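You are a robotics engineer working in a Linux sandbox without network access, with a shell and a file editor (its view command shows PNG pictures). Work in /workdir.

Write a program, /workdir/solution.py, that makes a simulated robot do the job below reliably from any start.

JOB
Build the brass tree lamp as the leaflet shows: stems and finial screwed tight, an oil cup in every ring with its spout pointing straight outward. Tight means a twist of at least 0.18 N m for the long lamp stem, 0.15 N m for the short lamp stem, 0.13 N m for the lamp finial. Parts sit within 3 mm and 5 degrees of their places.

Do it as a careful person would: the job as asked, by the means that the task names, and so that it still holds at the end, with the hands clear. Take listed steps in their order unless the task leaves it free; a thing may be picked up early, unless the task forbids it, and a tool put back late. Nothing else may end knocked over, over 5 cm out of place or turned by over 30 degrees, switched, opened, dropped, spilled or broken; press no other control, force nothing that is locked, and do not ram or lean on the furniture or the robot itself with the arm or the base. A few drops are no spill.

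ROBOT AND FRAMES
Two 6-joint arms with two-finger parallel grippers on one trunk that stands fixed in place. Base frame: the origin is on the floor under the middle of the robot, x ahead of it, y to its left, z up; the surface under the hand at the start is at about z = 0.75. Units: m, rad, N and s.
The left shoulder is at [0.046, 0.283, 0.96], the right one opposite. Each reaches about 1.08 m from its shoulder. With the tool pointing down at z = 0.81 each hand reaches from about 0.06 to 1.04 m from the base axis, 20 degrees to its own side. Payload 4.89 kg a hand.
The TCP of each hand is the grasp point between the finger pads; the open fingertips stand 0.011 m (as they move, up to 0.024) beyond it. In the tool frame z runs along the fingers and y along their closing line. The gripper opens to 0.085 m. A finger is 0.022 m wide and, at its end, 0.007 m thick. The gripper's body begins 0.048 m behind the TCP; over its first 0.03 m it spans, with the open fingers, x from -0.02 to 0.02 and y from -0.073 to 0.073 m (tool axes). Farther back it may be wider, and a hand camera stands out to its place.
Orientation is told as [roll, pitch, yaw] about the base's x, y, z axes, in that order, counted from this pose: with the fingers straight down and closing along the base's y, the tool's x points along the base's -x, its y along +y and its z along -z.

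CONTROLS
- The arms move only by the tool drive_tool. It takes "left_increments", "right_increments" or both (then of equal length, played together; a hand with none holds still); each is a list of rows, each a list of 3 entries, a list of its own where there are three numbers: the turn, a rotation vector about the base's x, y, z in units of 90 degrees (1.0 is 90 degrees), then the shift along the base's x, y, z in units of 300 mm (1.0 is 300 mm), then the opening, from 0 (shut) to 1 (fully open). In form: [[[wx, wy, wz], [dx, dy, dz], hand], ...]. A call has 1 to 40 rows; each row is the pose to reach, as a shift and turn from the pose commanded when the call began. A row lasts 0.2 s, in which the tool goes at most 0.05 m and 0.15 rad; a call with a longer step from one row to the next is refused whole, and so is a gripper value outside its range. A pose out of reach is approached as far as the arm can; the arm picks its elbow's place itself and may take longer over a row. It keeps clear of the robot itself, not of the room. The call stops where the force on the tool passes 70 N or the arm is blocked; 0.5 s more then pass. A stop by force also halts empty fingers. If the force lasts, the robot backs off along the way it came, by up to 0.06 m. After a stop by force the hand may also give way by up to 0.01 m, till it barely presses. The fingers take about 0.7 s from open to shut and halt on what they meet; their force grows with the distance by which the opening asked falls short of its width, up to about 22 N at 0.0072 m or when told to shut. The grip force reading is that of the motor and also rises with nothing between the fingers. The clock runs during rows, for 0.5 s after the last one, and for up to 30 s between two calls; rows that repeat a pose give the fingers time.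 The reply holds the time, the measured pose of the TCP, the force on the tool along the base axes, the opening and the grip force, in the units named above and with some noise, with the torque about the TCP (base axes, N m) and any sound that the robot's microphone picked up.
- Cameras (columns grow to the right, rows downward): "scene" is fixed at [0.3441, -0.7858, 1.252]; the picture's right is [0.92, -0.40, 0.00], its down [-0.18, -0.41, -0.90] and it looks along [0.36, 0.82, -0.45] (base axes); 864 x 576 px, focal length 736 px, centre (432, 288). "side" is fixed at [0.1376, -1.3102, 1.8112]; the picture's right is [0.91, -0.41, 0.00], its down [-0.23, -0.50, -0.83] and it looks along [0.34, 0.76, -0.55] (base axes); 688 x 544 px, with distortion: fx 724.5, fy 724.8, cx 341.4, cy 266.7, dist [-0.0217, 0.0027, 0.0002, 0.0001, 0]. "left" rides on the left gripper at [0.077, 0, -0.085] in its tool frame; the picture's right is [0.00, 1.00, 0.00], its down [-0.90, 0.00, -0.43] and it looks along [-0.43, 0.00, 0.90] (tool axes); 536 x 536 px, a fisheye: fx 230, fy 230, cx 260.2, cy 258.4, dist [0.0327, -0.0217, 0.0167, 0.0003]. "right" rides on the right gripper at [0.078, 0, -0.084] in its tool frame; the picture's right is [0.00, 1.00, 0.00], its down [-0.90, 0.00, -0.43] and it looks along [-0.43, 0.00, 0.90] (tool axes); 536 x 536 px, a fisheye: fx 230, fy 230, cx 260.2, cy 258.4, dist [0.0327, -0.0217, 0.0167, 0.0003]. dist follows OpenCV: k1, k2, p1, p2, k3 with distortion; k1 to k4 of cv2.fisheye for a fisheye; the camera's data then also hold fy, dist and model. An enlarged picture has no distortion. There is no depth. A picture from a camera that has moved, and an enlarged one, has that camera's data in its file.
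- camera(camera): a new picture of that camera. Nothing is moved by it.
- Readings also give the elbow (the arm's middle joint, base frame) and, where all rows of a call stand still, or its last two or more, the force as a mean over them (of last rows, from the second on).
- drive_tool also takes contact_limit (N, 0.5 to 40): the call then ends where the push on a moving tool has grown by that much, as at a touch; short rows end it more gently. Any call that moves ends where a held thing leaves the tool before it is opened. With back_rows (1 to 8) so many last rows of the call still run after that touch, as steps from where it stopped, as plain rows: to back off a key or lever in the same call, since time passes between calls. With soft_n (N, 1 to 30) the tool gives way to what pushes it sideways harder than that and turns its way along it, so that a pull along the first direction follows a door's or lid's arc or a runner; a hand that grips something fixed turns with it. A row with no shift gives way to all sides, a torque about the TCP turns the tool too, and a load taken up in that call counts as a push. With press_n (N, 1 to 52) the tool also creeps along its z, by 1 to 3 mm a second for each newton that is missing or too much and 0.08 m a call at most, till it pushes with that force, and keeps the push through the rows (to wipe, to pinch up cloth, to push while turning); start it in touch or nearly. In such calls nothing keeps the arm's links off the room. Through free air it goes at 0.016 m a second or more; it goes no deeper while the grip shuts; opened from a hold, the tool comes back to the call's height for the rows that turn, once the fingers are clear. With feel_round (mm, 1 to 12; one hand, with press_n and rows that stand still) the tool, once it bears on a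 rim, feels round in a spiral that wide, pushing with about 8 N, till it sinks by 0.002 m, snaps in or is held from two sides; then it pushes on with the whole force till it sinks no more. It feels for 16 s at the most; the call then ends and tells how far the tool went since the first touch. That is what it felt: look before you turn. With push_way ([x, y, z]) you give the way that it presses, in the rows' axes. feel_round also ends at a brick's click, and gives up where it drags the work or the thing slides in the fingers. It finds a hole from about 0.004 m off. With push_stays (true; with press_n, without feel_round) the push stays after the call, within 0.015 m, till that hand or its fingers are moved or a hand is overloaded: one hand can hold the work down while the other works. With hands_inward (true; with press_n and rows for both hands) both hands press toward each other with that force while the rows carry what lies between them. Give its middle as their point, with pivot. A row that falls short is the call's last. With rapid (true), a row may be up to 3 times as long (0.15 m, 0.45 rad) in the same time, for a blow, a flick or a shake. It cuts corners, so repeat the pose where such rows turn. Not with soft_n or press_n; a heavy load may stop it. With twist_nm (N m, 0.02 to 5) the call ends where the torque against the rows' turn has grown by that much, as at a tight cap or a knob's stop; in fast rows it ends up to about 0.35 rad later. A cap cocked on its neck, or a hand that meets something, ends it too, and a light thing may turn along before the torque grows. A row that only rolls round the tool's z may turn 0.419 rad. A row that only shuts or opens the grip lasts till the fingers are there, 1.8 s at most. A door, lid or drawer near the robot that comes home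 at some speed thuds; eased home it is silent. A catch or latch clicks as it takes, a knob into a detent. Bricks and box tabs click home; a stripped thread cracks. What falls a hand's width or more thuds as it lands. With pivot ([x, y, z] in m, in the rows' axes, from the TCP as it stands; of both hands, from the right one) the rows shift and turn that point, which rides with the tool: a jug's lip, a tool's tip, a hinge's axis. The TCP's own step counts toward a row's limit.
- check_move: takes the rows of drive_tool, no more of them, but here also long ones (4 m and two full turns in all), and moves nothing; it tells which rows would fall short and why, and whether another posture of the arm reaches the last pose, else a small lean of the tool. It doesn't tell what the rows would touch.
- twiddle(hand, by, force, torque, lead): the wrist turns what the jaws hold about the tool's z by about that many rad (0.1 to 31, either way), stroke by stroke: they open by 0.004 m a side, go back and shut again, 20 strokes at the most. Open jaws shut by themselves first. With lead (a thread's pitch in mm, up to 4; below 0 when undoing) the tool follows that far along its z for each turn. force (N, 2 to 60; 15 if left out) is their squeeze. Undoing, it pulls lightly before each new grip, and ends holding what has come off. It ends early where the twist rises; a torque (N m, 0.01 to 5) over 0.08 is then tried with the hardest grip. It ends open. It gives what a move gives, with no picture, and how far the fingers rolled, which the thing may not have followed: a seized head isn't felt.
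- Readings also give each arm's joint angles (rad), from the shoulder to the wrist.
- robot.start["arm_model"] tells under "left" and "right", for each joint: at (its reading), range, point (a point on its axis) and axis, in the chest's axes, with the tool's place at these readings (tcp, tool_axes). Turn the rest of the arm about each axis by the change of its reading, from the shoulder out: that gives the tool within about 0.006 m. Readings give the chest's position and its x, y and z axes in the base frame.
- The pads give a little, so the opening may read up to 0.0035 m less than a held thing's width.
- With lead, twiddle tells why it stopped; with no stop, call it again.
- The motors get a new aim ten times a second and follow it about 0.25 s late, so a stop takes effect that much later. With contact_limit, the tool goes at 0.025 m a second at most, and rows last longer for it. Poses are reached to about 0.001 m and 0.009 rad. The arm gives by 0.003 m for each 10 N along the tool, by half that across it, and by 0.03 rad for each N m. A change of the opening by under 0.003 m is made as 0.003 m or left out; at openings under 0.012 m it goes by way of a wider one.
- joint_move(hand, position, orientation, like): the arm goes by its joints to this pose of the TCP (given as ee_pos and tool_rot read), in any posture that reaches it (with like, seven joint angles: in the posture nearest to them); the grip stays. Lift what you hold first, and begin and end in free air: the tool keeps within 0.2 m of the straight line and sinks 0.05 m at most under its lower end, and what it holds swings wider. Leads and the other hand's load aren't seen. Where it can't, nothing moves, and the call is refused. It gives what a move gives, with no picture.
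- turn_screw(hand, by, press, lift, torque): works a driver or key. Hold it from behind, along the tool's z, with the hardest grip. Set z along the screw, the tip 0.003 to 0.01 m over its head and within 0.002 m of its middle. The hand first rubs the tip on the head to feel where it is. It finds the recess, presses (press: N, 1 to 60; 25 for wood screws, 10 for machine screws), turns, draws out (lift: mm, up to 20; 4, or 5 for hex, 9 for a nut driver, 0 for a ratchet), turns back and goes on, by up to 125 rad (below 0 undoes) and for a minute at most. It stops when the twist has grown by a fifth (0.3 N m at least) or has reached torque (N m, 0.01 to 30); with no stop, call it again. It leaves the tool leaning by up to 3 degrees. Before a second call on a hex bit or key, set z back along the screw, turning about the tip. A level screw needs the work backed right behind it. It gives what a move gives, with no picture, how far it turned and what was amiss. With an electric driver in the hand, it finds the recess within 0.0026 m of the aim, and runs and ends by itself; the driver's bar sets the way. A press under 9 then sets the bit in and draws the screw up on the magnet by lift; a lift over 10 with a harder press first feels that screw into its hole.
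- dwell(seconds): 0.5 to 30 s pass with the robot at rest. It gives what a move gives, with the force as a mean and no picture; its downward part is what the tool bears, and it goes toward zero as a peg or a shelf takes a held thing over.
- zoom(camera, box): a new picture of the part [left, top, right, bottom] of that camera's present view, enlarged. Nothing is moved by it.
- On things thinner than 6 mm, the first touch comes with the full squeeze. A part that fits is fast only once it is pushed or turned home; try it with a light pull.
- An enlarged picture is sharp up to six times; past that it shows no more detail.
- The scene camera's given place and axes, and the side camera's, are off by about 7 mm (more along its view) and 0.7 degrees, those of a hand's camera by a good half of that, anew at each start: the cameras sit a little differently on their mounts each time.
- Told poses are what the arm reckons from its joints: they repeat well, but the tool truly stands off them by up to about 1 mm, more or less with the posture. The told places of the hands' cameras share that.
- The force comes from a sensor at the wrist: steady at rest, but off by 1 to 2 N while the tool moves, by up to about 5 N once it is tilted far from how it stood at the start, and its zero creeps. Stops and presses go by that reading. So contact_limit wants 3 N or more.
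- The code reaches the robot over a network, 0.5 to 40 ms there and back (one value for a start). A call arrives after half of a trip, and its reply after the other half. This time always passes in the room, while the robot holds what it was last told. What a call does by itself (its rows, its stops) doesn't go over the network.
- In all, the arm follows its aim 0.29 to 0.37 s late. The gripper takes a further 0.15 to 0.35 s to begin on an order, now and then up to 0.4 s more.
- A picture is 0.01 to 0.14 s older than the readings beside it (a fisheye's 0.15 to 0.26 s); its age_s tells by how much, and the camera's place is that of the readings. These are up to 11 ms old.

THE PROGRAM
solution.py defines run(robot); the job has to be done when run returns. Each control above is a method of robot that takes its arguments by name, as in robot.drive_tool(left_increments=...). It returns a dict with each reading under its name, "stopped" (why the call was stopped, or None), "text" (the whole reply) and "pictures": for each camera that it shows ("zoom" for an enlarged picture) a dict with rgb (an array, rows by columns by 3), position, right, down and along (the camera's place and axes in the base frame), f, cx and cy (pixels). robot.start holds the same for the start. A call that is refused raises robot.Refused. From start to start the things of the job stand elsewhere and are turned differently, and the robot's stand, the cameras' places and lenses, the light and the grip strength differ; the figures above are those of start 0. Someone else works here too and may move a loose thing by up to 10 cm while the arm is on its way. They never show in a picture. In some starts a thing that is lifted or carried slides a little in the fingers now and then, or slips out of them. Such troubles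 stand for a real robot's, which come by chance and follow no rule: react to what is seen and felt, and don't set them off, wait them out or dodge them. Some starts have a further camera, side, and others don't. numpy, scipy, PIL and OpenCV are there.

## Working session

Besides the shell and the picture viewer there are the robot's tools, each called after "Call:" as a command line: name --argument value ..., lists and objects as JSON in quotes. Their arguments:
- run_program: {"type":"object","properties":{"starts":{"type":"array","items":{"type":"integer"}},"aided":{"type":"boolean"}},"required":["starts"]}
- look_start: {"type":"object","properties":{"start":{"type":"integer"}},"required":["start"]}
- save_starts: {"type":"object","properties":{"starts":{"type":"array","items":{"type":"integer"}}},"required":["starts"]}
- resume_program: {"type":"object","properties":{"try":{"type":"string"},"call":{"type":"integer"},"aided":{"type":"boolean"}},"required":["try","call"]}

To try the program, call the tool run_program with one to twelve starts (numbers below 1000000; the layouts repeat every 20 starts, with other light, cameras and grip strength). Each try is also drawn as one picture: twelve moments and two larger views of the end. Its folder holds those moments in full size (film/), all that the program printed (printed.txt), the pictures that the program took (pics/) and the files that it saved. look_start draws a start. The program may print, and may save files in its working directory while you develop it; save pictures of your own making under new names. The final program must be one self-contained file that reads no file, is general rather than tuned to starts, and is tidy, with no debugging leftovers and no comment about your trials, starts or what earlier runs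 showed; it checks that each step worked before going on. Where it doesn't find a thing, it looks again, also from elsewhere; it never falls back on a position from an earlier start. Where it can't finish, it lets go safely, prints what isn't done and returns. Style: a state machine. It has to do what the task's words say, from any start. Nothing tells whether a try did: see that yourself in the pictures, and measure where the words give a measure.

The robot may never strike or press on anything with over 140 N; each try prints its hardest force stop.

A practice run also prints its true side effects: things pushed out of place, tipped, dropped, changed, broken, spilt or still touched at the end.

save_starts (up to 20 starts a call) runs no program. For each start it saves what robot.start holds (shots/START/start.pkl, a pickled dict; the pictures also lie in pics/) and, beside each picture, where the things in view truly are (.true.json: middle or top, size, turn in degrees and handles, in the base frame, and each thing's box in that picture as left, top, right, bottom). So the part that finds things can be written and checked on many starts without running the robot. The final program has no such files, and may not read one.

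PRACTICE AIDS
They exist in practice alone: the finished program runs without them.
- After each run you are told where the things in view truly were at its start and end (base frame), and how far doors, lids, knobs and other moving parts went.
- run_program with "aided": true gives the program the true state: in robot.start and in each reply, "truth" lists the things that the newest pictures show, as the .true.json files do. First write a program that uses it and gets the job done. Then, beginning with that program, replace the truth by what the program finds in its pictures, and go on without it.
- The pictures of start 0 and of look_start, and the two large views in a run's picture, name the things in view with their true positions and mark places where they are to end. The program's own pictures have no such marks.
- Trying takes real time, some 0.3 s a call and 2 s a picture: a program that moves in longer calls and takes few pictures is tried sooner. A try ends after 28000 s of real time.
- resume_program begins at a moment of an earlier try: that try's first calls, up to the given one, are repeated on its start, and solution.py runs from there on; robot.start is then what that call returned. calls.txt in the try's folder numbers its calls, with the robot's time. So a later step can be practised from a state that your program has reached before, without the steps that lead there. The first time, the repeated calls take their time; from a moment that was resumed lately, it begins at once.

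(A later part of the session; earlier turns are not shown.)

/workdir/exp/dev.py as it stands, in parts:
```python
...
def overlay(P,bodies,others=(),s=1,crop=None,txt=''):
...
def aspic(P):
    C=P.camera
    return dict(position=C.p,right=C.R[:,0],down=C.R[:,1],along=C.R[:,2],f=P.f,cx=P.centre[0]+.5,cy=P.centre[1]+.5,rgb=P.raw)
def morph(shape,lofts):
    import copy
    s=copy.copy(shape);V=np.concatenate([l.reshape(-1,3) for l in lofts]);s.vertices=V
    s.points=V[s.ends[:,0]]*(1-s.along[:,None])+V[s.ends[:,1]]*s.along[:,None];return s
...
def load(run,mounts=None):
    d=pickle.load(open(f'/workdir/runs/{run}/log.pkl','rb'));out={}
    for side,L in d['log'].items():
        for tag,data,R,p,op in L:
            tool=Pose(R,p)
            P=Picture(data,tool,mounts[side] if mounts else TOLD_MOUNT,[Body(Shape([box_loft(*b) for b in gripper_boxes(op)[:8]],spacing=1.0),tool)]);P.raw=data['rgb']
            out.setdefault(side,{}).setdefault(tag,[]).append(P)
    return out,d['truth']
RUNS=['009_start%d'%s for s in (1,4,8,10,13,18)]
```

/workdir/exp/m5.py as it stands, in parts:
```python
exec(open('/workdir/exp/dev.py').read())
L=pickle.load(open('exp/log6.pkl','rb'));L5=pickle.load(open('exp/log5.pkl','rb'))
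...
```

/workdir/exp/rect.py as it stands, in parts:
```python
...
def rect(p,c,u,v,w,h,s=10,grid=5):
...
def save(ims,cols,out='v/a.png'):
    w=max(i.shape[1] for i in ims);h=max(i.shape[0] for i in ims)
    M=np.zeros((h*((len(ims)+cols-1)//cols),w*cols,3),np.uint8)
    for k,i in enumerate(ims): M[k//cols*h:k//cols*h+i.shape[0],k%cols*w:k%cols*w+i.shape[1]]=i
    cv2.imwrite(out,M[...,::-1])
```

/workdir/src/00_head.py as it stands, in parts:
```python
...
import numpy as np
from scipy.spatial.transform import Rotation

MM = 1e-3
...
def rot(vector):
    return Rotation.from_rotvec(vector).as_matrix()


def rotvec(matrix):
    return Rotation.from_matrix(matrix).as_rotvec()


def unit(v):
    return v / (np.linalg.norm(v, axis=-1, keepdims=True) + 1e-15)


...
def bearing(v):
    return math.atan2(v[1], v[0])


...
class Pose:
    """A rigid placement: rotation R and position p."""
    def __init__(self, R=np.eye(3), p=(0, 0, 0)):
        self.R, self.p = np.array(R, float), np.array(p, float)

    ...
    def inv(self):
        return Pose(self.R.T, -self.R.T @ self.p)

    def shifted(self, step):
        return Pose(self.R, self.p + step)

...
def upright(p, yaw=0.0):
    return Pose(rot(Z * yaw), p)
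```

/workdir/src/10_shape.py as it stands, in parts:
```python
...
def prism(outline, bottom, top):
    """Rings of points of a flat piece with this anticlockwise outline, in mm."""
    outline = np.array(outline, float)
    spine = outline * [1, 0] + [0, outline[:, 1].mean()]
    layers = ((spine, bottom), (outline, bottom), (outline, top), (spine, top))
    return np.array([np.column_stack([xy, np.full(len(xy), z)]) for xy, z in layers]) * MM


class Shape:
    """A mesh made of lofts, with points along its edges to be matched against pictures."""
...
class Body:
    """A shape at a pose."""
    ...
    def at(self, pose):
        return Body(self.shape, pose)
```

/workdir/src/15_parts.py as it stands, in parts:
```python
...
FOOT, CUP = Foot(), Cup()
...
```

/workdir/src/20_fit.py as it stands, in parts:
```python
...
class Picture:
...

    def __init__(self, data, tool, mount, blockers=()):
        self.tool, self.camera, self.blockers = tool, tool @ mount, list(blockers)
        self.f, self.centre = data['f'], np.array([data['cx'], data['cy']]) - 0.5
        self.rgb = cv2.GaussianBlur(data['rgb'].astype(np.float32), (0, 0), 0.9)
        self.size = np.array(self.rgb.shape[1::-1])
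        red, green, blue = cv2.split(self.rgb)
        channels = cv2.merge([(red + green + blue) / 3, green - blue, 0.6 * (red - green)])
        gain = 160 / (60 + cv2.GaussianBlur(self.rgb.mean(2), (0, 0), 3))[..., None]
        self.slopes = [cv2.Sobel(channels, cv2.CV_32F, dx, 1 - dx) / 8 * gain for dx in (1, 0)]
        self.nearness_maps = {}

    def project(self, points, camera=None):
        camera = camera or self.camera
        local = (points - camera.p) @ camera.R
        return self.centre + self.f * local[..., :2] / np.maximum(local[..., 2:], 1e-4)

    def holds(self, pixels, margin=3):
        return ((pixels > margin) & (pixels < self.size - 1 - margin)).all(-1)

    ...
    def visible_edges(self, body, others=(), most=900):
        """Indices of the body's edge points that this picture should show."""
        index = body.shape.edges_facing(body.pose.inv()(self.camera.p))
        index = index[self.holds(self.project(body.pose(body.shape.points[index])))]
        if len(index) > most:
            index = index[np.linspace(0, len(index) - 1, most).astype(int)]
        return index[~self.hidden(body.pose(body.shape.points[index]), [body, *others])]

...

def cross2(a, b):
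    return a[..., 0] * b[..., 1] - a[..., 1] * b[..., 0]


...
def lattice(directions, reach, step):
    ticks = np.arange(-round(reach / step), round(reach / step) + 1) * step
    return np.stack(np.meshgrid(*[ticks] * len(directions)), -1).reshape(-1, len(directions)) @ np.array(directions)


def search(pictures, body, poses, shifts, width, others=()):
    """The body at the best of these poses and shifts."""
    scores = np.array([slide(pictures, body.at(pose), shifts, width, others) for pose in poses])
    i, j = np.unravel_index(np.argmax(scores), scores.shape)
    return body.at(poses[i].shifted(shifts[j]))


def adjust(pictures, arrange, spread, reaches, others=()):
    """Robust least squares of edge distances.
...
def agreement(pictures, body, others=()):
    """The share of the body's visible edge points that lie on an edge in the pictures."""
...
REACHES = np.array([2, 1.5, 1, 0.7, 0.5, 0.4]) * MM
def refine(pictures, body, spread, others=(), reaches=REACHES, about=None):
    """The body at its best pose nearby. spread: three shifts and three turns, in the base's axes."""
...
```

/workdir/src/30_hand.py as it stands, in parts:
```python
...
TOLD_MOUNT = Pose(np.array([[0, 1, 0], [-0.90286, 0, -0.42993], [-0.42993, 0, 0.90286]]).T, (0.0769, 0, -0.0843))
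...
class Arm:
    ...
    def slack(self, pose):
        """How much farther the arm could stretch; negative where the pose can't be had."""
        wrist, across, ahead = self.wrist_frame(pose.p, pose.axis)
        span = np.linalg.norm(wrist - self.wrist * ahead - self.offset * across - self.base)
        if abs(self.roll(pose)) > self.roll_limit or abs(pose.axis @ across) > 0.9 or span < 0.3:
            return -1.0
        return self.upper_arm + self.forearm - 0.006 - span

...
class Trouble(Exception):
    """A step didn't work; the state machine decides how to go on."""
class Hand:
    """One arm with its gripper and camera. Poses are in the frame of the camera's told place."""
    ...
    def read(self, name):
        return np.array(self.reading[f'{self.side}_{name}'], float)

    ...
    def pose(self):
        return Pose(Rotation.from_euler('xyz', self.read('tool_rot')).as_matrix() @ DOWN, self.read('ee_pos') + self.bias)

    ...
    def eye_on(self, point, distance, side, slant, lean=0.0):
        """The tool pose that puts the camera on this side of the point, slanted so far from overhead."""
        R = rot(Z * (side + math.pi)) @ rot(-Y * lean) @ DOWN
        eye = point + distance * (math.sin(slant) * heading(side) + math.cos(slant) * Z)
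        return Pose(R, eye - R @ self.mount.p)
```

View /workdir/v/a.png

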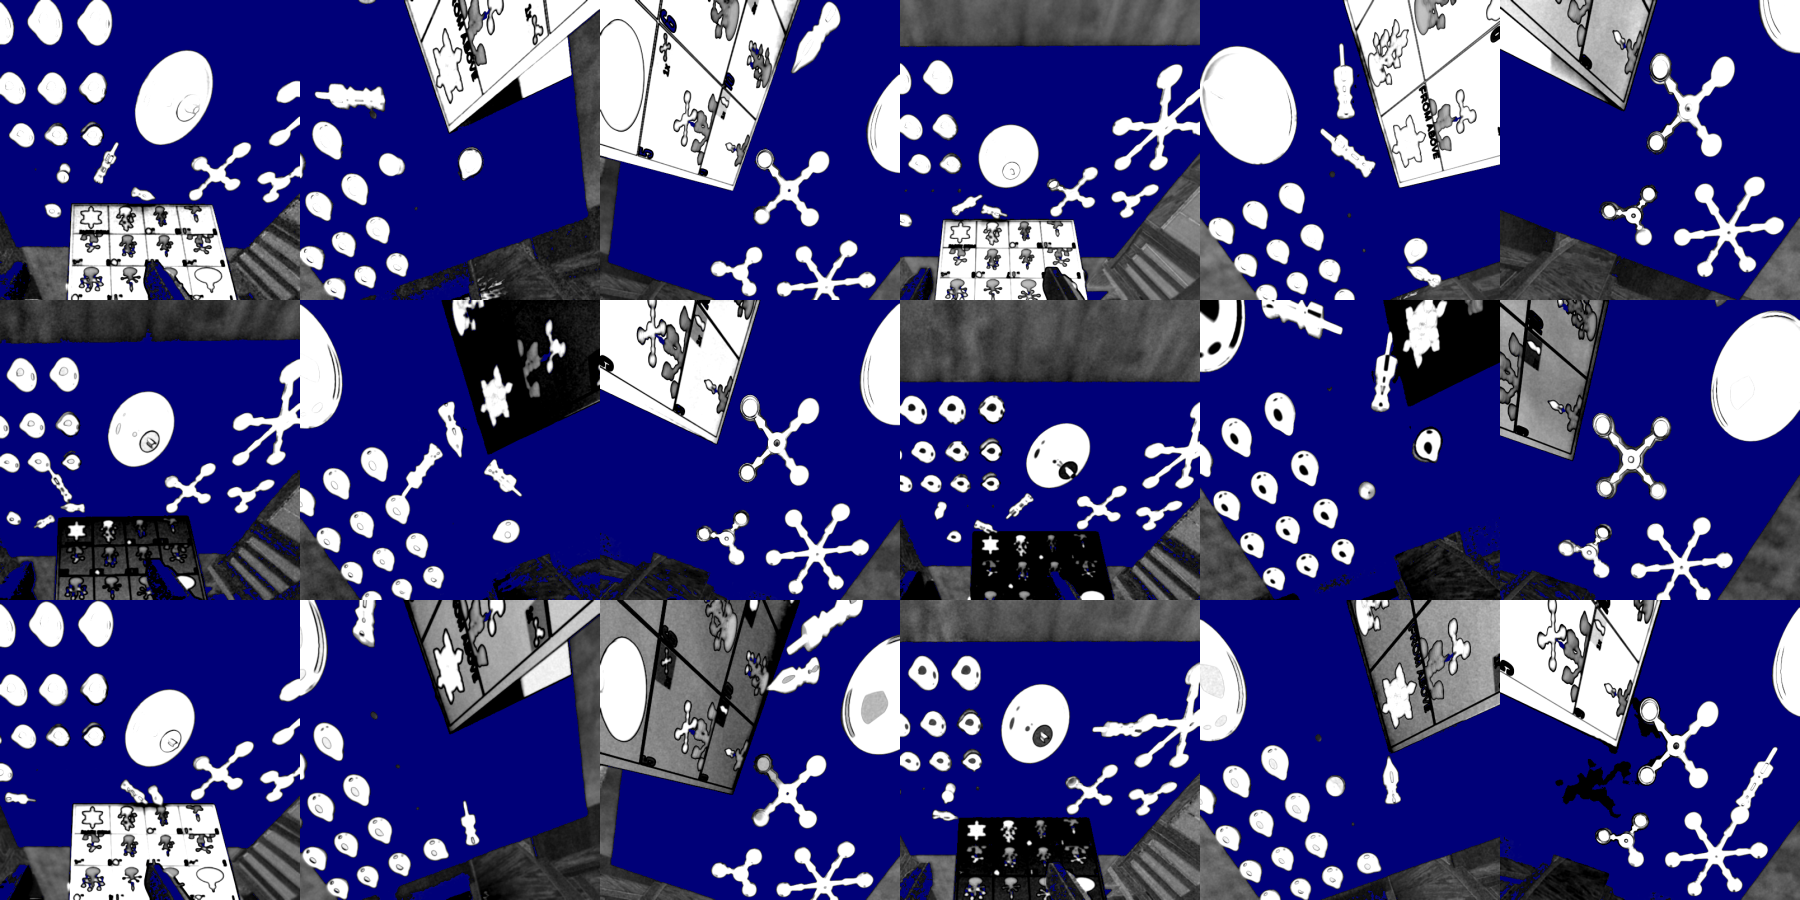

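```bash
cd /workdir && python3 - <<'E'
s=open('src/20_fit.py').read()
s=s.replace('''    def __init__(self, data, tool, mount, blockers=()):''','''    def __init__(self, data, tool, mount, white, blockers=()):''')
s=s.replace("cv2.GaussianBlur(data['rgb'].astype(np.float32), (0, 0), 0.9)\n","cv2.GaussianBlur((data['rgb'] * (255 / white)).astype(np.float32), (0, 0), 0.9)\n")
s=s.replace('''        self.nearness_maps = {}

    def project''','''        self.nearness_maps = {}
        yellow, pale = (green - blue) / (red + 10), green / (red + 10)
        self.brass = np.maximum((yellow - 0.1) / 0.25, (green - 205) / 35).clip(0, 1)
        self.mat = ((yellow < 0.11) & (pale < 0.88) & (red > 50)).astype(np.float32)
        self.paper = ((yellow < 0.2) & (pale > 0.86) & (green > 130)).astype(np.float32)

    def project''')
s=s.replace('''def cross2(a, b):''','''def white_level(rgb):
    return cv2.blur(rgb, (3, 3)).max((0, 1)).astype(float)


def cross2(a, b):''')
open('src/20_fit.py','w').write(s)
s=open('exp/dev.py').read()
s=s.replace("        for tag,data,R,p,op in L:\n","        white=np.max([white_level(e[1]['rgb']) for e in L[:1]],0)\n        for tag,data,R,p,op in L:\n").replace("else TOLD_MOUNT,[Body","else TOLD_MOUNT,white,[Body")
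open('exp/dev.py','w').write(s)
E
cat > src/25_calibrate.py <<'E'


def calibrate(pictures, foot):
    """Finds the camera's true mount, and the foot, from pictures of the foot taken from all round."""
    marks = np.array([(0, 0, 5 * MM), (0, 0, FOOT.shoulder)])
    seen = []
    for picture in pictures:
        body = search([picture], foot, [foot.pose], lattice(picture.camera.R.T[:2], 27 * MM, 1.5 * MM), 2 * MM)
        body = refine([picture], body, [0.01, 0.01, 0.01, 0, 0, 0], reaches=np.r_[4 * MM, 3 * MM, REACHES])
        if agreement([picture], body) > 0.4:
            seen.append((picture, picture.project(body.pose(marks))))
    if len(seen) < 4:
        raise Trouble('the foot was not seen well enough to calibrate the camera')
    spread = np.array([6 * MM] * 3 + [0.01] * 3 + [0.02] * 3)

    def arrange(x):
        return [foot.at(foot.pose.shifted(x[6:]))], TOLD_MOUNT @ Pose(rot(x[3:6]), x[:3])

    def misses(x):
        (body,), mount = arrange(x)
        return np.concatenate([x / spread] + [(p.project(body.pose(marks), p.tool @ mount) - pixels).ravel()
                                              for p, pixels in seen])

    rough = least_squares(misses, np.zeros(9), x_scale=spread, loss='soft_l1').x
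    pictures = [picture for picture, _ in seen]
    (foot,), mount = arrange(rough + adjust(pictures, lambda x: arrange(rough + x), spread, REACHES))
    for picture in pictures:
        picture.camera = picture.tool @ mount
    if agreement(pictures, foot) < 0.4:
        raise Trouble('the pictures of the foot do not agree')
    return mount, foot
E
sed -i 's/^from scipy.spatial.transform import Rotation/from scipy.optimize import least_squares\nfrom scipy.spatial.transform import Rotation/' src/00_head.py
cat > exp/c1.py <<'E'
exec(open('/workdir/exp/dev.py').read())
M={}
for r in RUNS:
    D,T=load(r);f=np.array([t['centre'] for t in T if t['name']=='lamp foot'][0]);M[r]={}
    for side in D:
        t=time.time()
        mount,foot=calibrate(D[side]['foot'],Body(FOOT,upright([f[0]+.006,f[1]-.006,.752])))
        e=TOLD_MOUNT.inv()@mount
        print(r,side,e.p*1e3,rotvec(e.R)*1e3,(foot.pose.p-[f[0],f[1],.759])*1e3,np.array([agreement([P],foot) for P in D[side]['foot']]).round(2),'%.1fs'%(time.time()-t))
        res=[(refine([P],foot,[.002,.002,0,0,0,0]).pose.p-foot.pose.p)[:2]*1e3 for P in D[side]['foot']]
        print('     res',np.linalg.norm(res,axis=1).round(2))
        M[r][side]=(mount.R,mount.p,foot.pose.p)
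pickle.dump(M,open('exp/mounts.pkl','wb'))
E
python3 exp/c1.py
```

```text
009_start1 left [-0.025  0.387 -2.353] [ 1.836 -2.78  -3.554] [-0.822  0.274  0.245] [0.93 0.79 0.83 0.88 0.85 0.87 0.92] 2.2s
     res [0.15 0.15 0.25 0.08 0.14 0.11 0.14]
009_start1 right [-0.466  0.988  0.777] [ 1.73   2.48  -4.971] [-0.791 -0.585 -0.064] [0.96 0.65 0.85 0.87 0.87 0.8  0.9 ] 2.2s
     res [0.08 0.7  0.1  0.13 0.14 0.09 0.08]
009_start4 left [ 0.264  3.215 -4.744] [-2.435  1.493 -6.15 ] [ 0.139  0.688 -0.114] [0.79 0.85 0.85 0.7  0.84 0.93] 1.8s
     res [0.13 0.11 0.13 0.4  0.05 0.06]
009_start4 right [-0.193 -4.366 -4.368] [-0.807 -6.963  1.136] [ 0.451 -0.566 -0.039] [0.82 0.84 0.94 0.87 0.84 0.91] 1.9s
     res [0.09 0.09 0.16 0.04 0.04 0.06]
009_start8 left [-1.24   3.064 -6.668] [-2.402 -5.702  2.852] [-0.017 -1.407 -0.312] [0.27 0.8  0.86 0.86 0.88 0.85 0.97] 2.1s
     res [1.42 0.18 0.03 0.16 0.06 0.13 0.12]
009_start8 right [-0.896  0.915 -4.029] [-1.305 -5.971 12.086] [ 0.955 -0.12   0.158] [0.74 0.75 0.77 0.81 0.84 0.81 0.82] 2.2s
     res [0.34 0.23 0.29 0.14 0.06 0.04 0.14]Traceback (most recent call last):
  File "/workdir/exp/c1.py", line 7, in <module>
    mount,foot=calibrate(D[side]['foot'],Body(FOOT,upright([f[0]+.006,f[1]-.006,.752])))
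               ~~~~~~~~~^^^^^^^^^^^^^^^^^^^^^^^^^^^^^^^^^^^^^^^^^^^^^^^^^^^^^^^^^^^^^^^^
  File "/workdir/src/25_calibrate.py", line 13, in calibrate
    raise Trouble('the foot was not seen well enough to calibrate the camera')
Trouble: the foot was not seen well enough to calibrate the camera
```

```bash
cd /workdir && cat > exp/c2.py <<'E'
exec(open('/workdir/exp/dev.py').read())
ims=[]
for r,side in (('009_start10','left'),('009_start8','left')):
    D,T=load(r);f=np.array([t['centre'] for t in T if t['name']=='lamp foot'][0])
    foot=Body(FOOT,upright([f[0]+.006,f[1]-.006,.752]))
    for picture in D[side]['foot'][:4]:
        body = search([picture], foot, [foot.pose], lattice(picture.camera.R.T[:2], 27 * MM, 1.5 * MM), 2 * MM)
        body = refine([picture], body, [0.01, 0.01, 0.01, 0, 0, 0], reaches=np.r_[4 * MM, 3 * MM, REACHES])
        ims.append(cv2.resize(overlay(picture,[body],txt='%.2f %s'%(agreement([picture],body),(body.pose.p-foot.pose.p)*1e3)),(400,400)))
rect.save(ims,4)
E
python3 exp/c2.py
```

```text
(no output)
```

View /workdir/v/a.png

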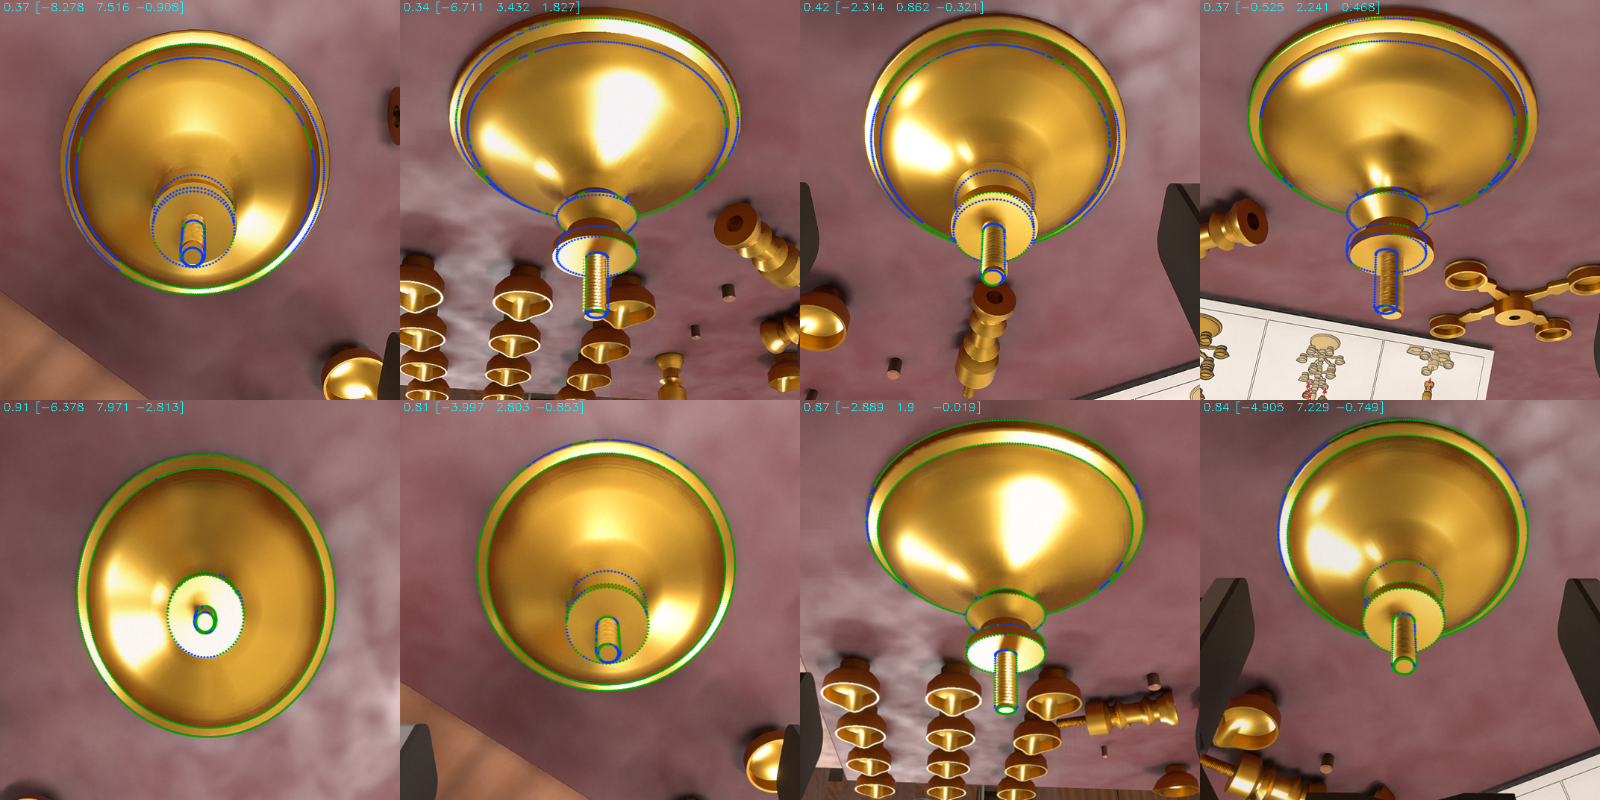

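```bash
cd /workdir && python3 - <<'E'
s=open('src/25_calibrate.py').read()
s=s.replace('''        body = search([picture], foot, [foot.pose], lattice(picture.camera.R.T[:2], 27 * MM, 1.5 * MM), 2 * MM)
''','''        sight = unit(foot.middle - picture.camera.p)
        depths = [foot.pose.shifted(step) for step in lattice([sight], 30 * MM, 5 * MM)]
        body = search([picture], foot, depths, lattice(picture.camera.R.T[:2], 27 * MM, 1.5 * MM), 1.2 * MM)
''').replace("reaches=np.r_[4 * MM, 3 * MM, REACHES])",")").replace("0, 0, 0], )","0, 0, 0])").replace("> 0.4:","> 0.5:")
open('src/25_calibrate.py','w').write(s)
s=open('exp/c1.py').read()
s=s.replace("        M[r][side]=","""        st=pickle.load(open('shots/%s/start.pkl'%r.split('start')[1],'rb'))
        class Rb: start=st
        h=Hand(Rb,side);home=bearing(h.arm.base-[f[0],f[1],.759]);G=[h.eye_on(np.array([f[0],f[1],.799]),d,home+sd,sl,le) for sd,d,sl,le in [(0,.34,.05,0),(-1.9,.25,.35,0),(-0.9,.27,.95,.5),(0,.23,.6,0),(0.9,.27,.95,.5),(1.9,.25,.35,0),(2.7,.22,.15,-.0)]]
        G=[g for g in G if h.arm.slack(g)>=0]
        print('     off',np.array([np.linalg.norm(g.p-P.tool.p)*1e3 for g,P in zip(G,D[side]['foot'])]).round(1),'rot',np.array([np.linalg.norm(rotvec(g.R@P.tool.R.T))*1e3 for g,P in zip(G,D[side]['foot'])]).round(0),'slack',np.array([h.arm.slack(g)*1e3 for g in G]).round(0))
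        M[r][side]=""")
open('exp/c1.py','w').write(s)
E
python3 exp/c1.py
```

```text
009_start1 left [-0.026  0.386 -2.353] [ 1.835 -2.779 -3.554] [-0.822  0.274  0.245] [0.93 0.79 0.83 0.88 0.85 0.87 0.92] 4.5s
     res [0.15 0.15 0.25 0.07 0.14 0.11 0.14]
     off [0.2 0.8 0.5 0.3 0.3 0.7 0.6] rot [6. 5. 6. 4. 4. 5. 3.] slack [ 69. 165. 300. 233. 303. 165. 211.]
009_start1 right [-0.498  1.024  0.712] [ 1.636  2.561 -5.016] [-0.784 -0.55  -0.013] [0.94 0.85 0.84 0.89 0.87 0.79 0.89] 4.6s
     res [0.07 0.11 0.15 0.12 0.15 0.12 0.03]
     off [0.4 0.7 0.8 0.4 0.5 0.7 0.6] rot [5. 4. 4. 3. 6. 4. 5.] slack [ 17. 110. 249. 179. 248. 110. 157.]
009_start4 left [ 0.265  3.214 -4.744] [-2.437  1.49  -6.148] [ 0.138  0.688 -0.114] [0.79 0.85 0.85 0.7  0.84 0.93] 3.8s
     res [0.13 0.11 0.13 0.4  0.05 0.06]
     off [173.9   0.7   0.9   0.4   0.4   0.7] rot [475.   5.   1.   4.   4.   3.] slack [ 21. 160.  88. 160.  21.  68.]
009_start4 right [-0.193 -4.366 -4.368] [-0.808 -6.964  1.138] [ 0.451 -0.566 -0.039] [0.82 0.84 0.94 0.87 0.84 0.91] 3.9s
     res [0.09 0.09 0.16 0.04 0.04 0.06]
     off [0.5 1.  1.  0.9 1.1 0.3] rot [1. 9. 5. 6. 2. 5.] slack [ 91. 230. 159. 229.  91. 137.]
009_start8 left [-1.24   3.064 -6.668] [-2.402 -5.702  2.854] [-0.017 -1.407 -0.312] [0.27 0.8  0.86 0.86 0.88 0.85 0.97] 4.5s
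     res [1.42 0.18 0.03 0.16 0.06 0.13 0.12]
     off [64.3  0.4  1.   0.5  0.2  0.4  0.5] rot [54.  3.  2.  2.  3.  4.  5.] slack [  6.  99. 236. 167. 238.  99. 145.]
009_start8 right [-0.895  0.914 -4.029] [-1.308 -5.974 12.089] [ 0.955 -0.12   0.158] [0.74 0.75 0.77 0.81 0.84 0.81 0.82] 4.4s
     res [0.34 0.23 0.29 0.14 0.06 0.04 0.14]
     off [64.9  1.   0.3  0.8  0.6  0.6  0.3] rot [55.  3. 11.  3.  5.  5.  2.] slack [  6.  99. 237. 167. 236.  99. 145.]
009_start10 left [2.58  4.952 6.303] [5.009 1.295 1.288] [ 0.669  0.144 -0.155] [0.78 0.85 0.86 0.86 0.86 0.93] 3.8s
     res [0.05 0.09 0.1  0.14 0.01 0.03]
     off [0.6 0.5 0.4 0.4 0.3 0.7] rot [3. 5. 7. 2. 6. 4.] slack [ 81. 219. 149. 220.  81. 127.]
009_start10 right [ 1.742 -4.8    4.983] [0.317 2.619 3.922] [0.22  0.315 1.807] [0.81 0.7  0.6  0.78 0.83 0.89] 3.9s
     res [0.11 0.12 0.4  0.25 0.06 0.28]
     off [172.1   0.6   0.6   0.6   0.4   0.5] rot [211.   3.   3.   7.   6.   2.] slack [ 32. 171.  99. 171.  32.  79.]
009_start13 left [  0.931  -4.03  -10.133] [ 1.771 -2.833  3.245] [-0.342 -0.142  0.779] [0.88 0.8  0.86 0.85 0.86 0.86 0.91] 4.5s
     res [0.11 0.29 0.19 0.09 0.07 0.07 0.05]
     off [0.2 0.5 0.1 0.3 0.2 0.4 0.7] rot [4. 3. 3. 6. 3. 7. 6.] slack [ 23. 116. 253. 185. 255. 116. 163.]
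009_start13 right [-2.753 -1.235 -1.962] [-2.507  4.148 -2.838] [ 0.021 -0.159 -0.418] [0.84 0.75 0.74 0.78 0.78 0.94] 3.7s
     res [0.05 0.28 0.17 0.13 0.14 0.14]
     off [0.7 0.5 0.4 0.4 0.6 0.3] rot [7. 8. 4. 3. 3. 4.] slack [ 80. 219. 148. 218.  80. 127.]
009_start18 left [-2.491  0.204 -5.734] [ 0.676 -0.549 -3.062] [ 0.525 -0.797 -0.033] [0.4  0.74 0.83 0.83 0.79 0.79 0.91] 4.5s
     res [0.94 0.29 0.2  0.08 0.2  0.08 0.26]
     off [67.2  1.3  0.4  0.7  0.1  0.6  0.5] rot [72.  4.  7.  4.  3.  6.  6.] slack [  4.  97. 234. 164. 235.  97. 143.]
009_start18 right [-1.375  0.494 -2.286] [ 2.25  -0.156 -3.603] [ 0.987 -0.135  0.473] [0.86 0.83 0.8  0.86 0.41 0.8  0.87] 4.6s
     res [0.03 0.24 0.2  0.14 0.87 0.08 0.29]
     off [0.7 0.5 0.5 0.8 1.2 0.8 0.3] rot [3. 7. 6. 5. 5. 8. 9.] slack [ 23. 116. 255. 184. 253. 116. 163.]
```

```bash
cd /workdir && cat >> exp/dev.py <<'E'
def cload(r):
    M=pickle.load(open('/workdir/exp/mounts.pkl','rb'))[r]
    D,T=load(r,{s:Pose(*M[s][:2]) for s in M})
    return D,M
E
cat > exp/l1.py <<'E'
exec(open('/workdir/exp/dev.py').read())
D,M=cload('009_start1');f=M['right'][2]
pics=[P for s in D for P in D[s]['wide']+D[s]['survey'][3:]+D[s]['foot']]
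def lofts(q):
    W,H,t=q
    return [prism([(0,-W/2),(t,-W/2),(t,W/2),(0,W/2)],0,H)]
q0=np.array([330,290,3.]);S=Shape(lofts(q0),spacing=3*MM)
def pose(x): return Pose(rot(Z*x[2])@rot(Y*x[3]),[x[0],x[1],.759+x[4]])
from scipy.optimize import minimize
g=np.stack(np.meshgrid(np.linspace(-.6,.6,49),np.linspace(-.1,1.1,49)),-1).reshape(-1,2)
ins=(abs(g[:,0])<.5)&(g[:,1]>0)&(g[:,1]<1)
def sc(v):
    pts=pose([*v[:4],0])(np.column_stack([0*g[:,0],g[:,0]*v[4],g[:,1]*v[5]]));tot=0
    for P in pics:
        if (P.camera.p-pts[0])@pose([*v[:4],0]).R[:,0]>-.03: continue
        px=P.project(pts);ok=P.holds(px)
        m=cv2.remap(1-P.mat,px[:,None].astype(np.float32),None,1)[:,0]*0+cv2.remap(cv2.dilate(P.paper,np.ones((3,3))),px[:,None].astype(np.float32),None,1)[:,0]
        tot+=((m-.4)*ok*ins).sum()*v[4]*v[5]
    return -tot
r=minimize(sc,[f[0]+.23,f[1]-.01,0,.6,.33,.29],method='Nelder-Mead',options=dict(initial_simplex=np.array([f[0]+.23,f[1]-.01,0,.6,.33,.29])+np.r_[np.zeros((1,6)),np.diag([.02,.02,.05,.1,.03,.03])],maxfev=900));print(r.x)
x0=np.array([*r.x[:4],0]);q0[:2]=r.x[4:]*1e3
def arrange(x): return [Body(morph(S,lofts(q0+x[5:])),pose(x0+x[:5]))],None
x=adjust(pics,arrange,[.005,.005,.02,.02,.003,10,10,1],np.array([8,6,4,3,2,1.5,1,1,.7,.7])*MM)
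print(x0+x[:5],q0+x[5:],f);b=arrange(x)[0]
good=[P for P in pics if len(P.visible_edges(b[0]))>60]
ims=[cv2.resize(overlay(P,b),(400,400)) for P in good[:7]]
P=D['right']['wide'][0];B=b[0].pose
ims+=[rect.rect(aspic(D['right']['survey'][4]),B([0,-.125,.055]),-B.R[:,1],B.R[:,2],100,100,4,0)]
rect.save(ims,4)
E
python3 exp/l1.py
```

```text
[0.902 0.038 0.003 0.554 0.435 0.284]
[0.895 0.044 0.003 0.526 0.001] [420.635 284.1     2.456] [0.669 0.049 0.759]
```

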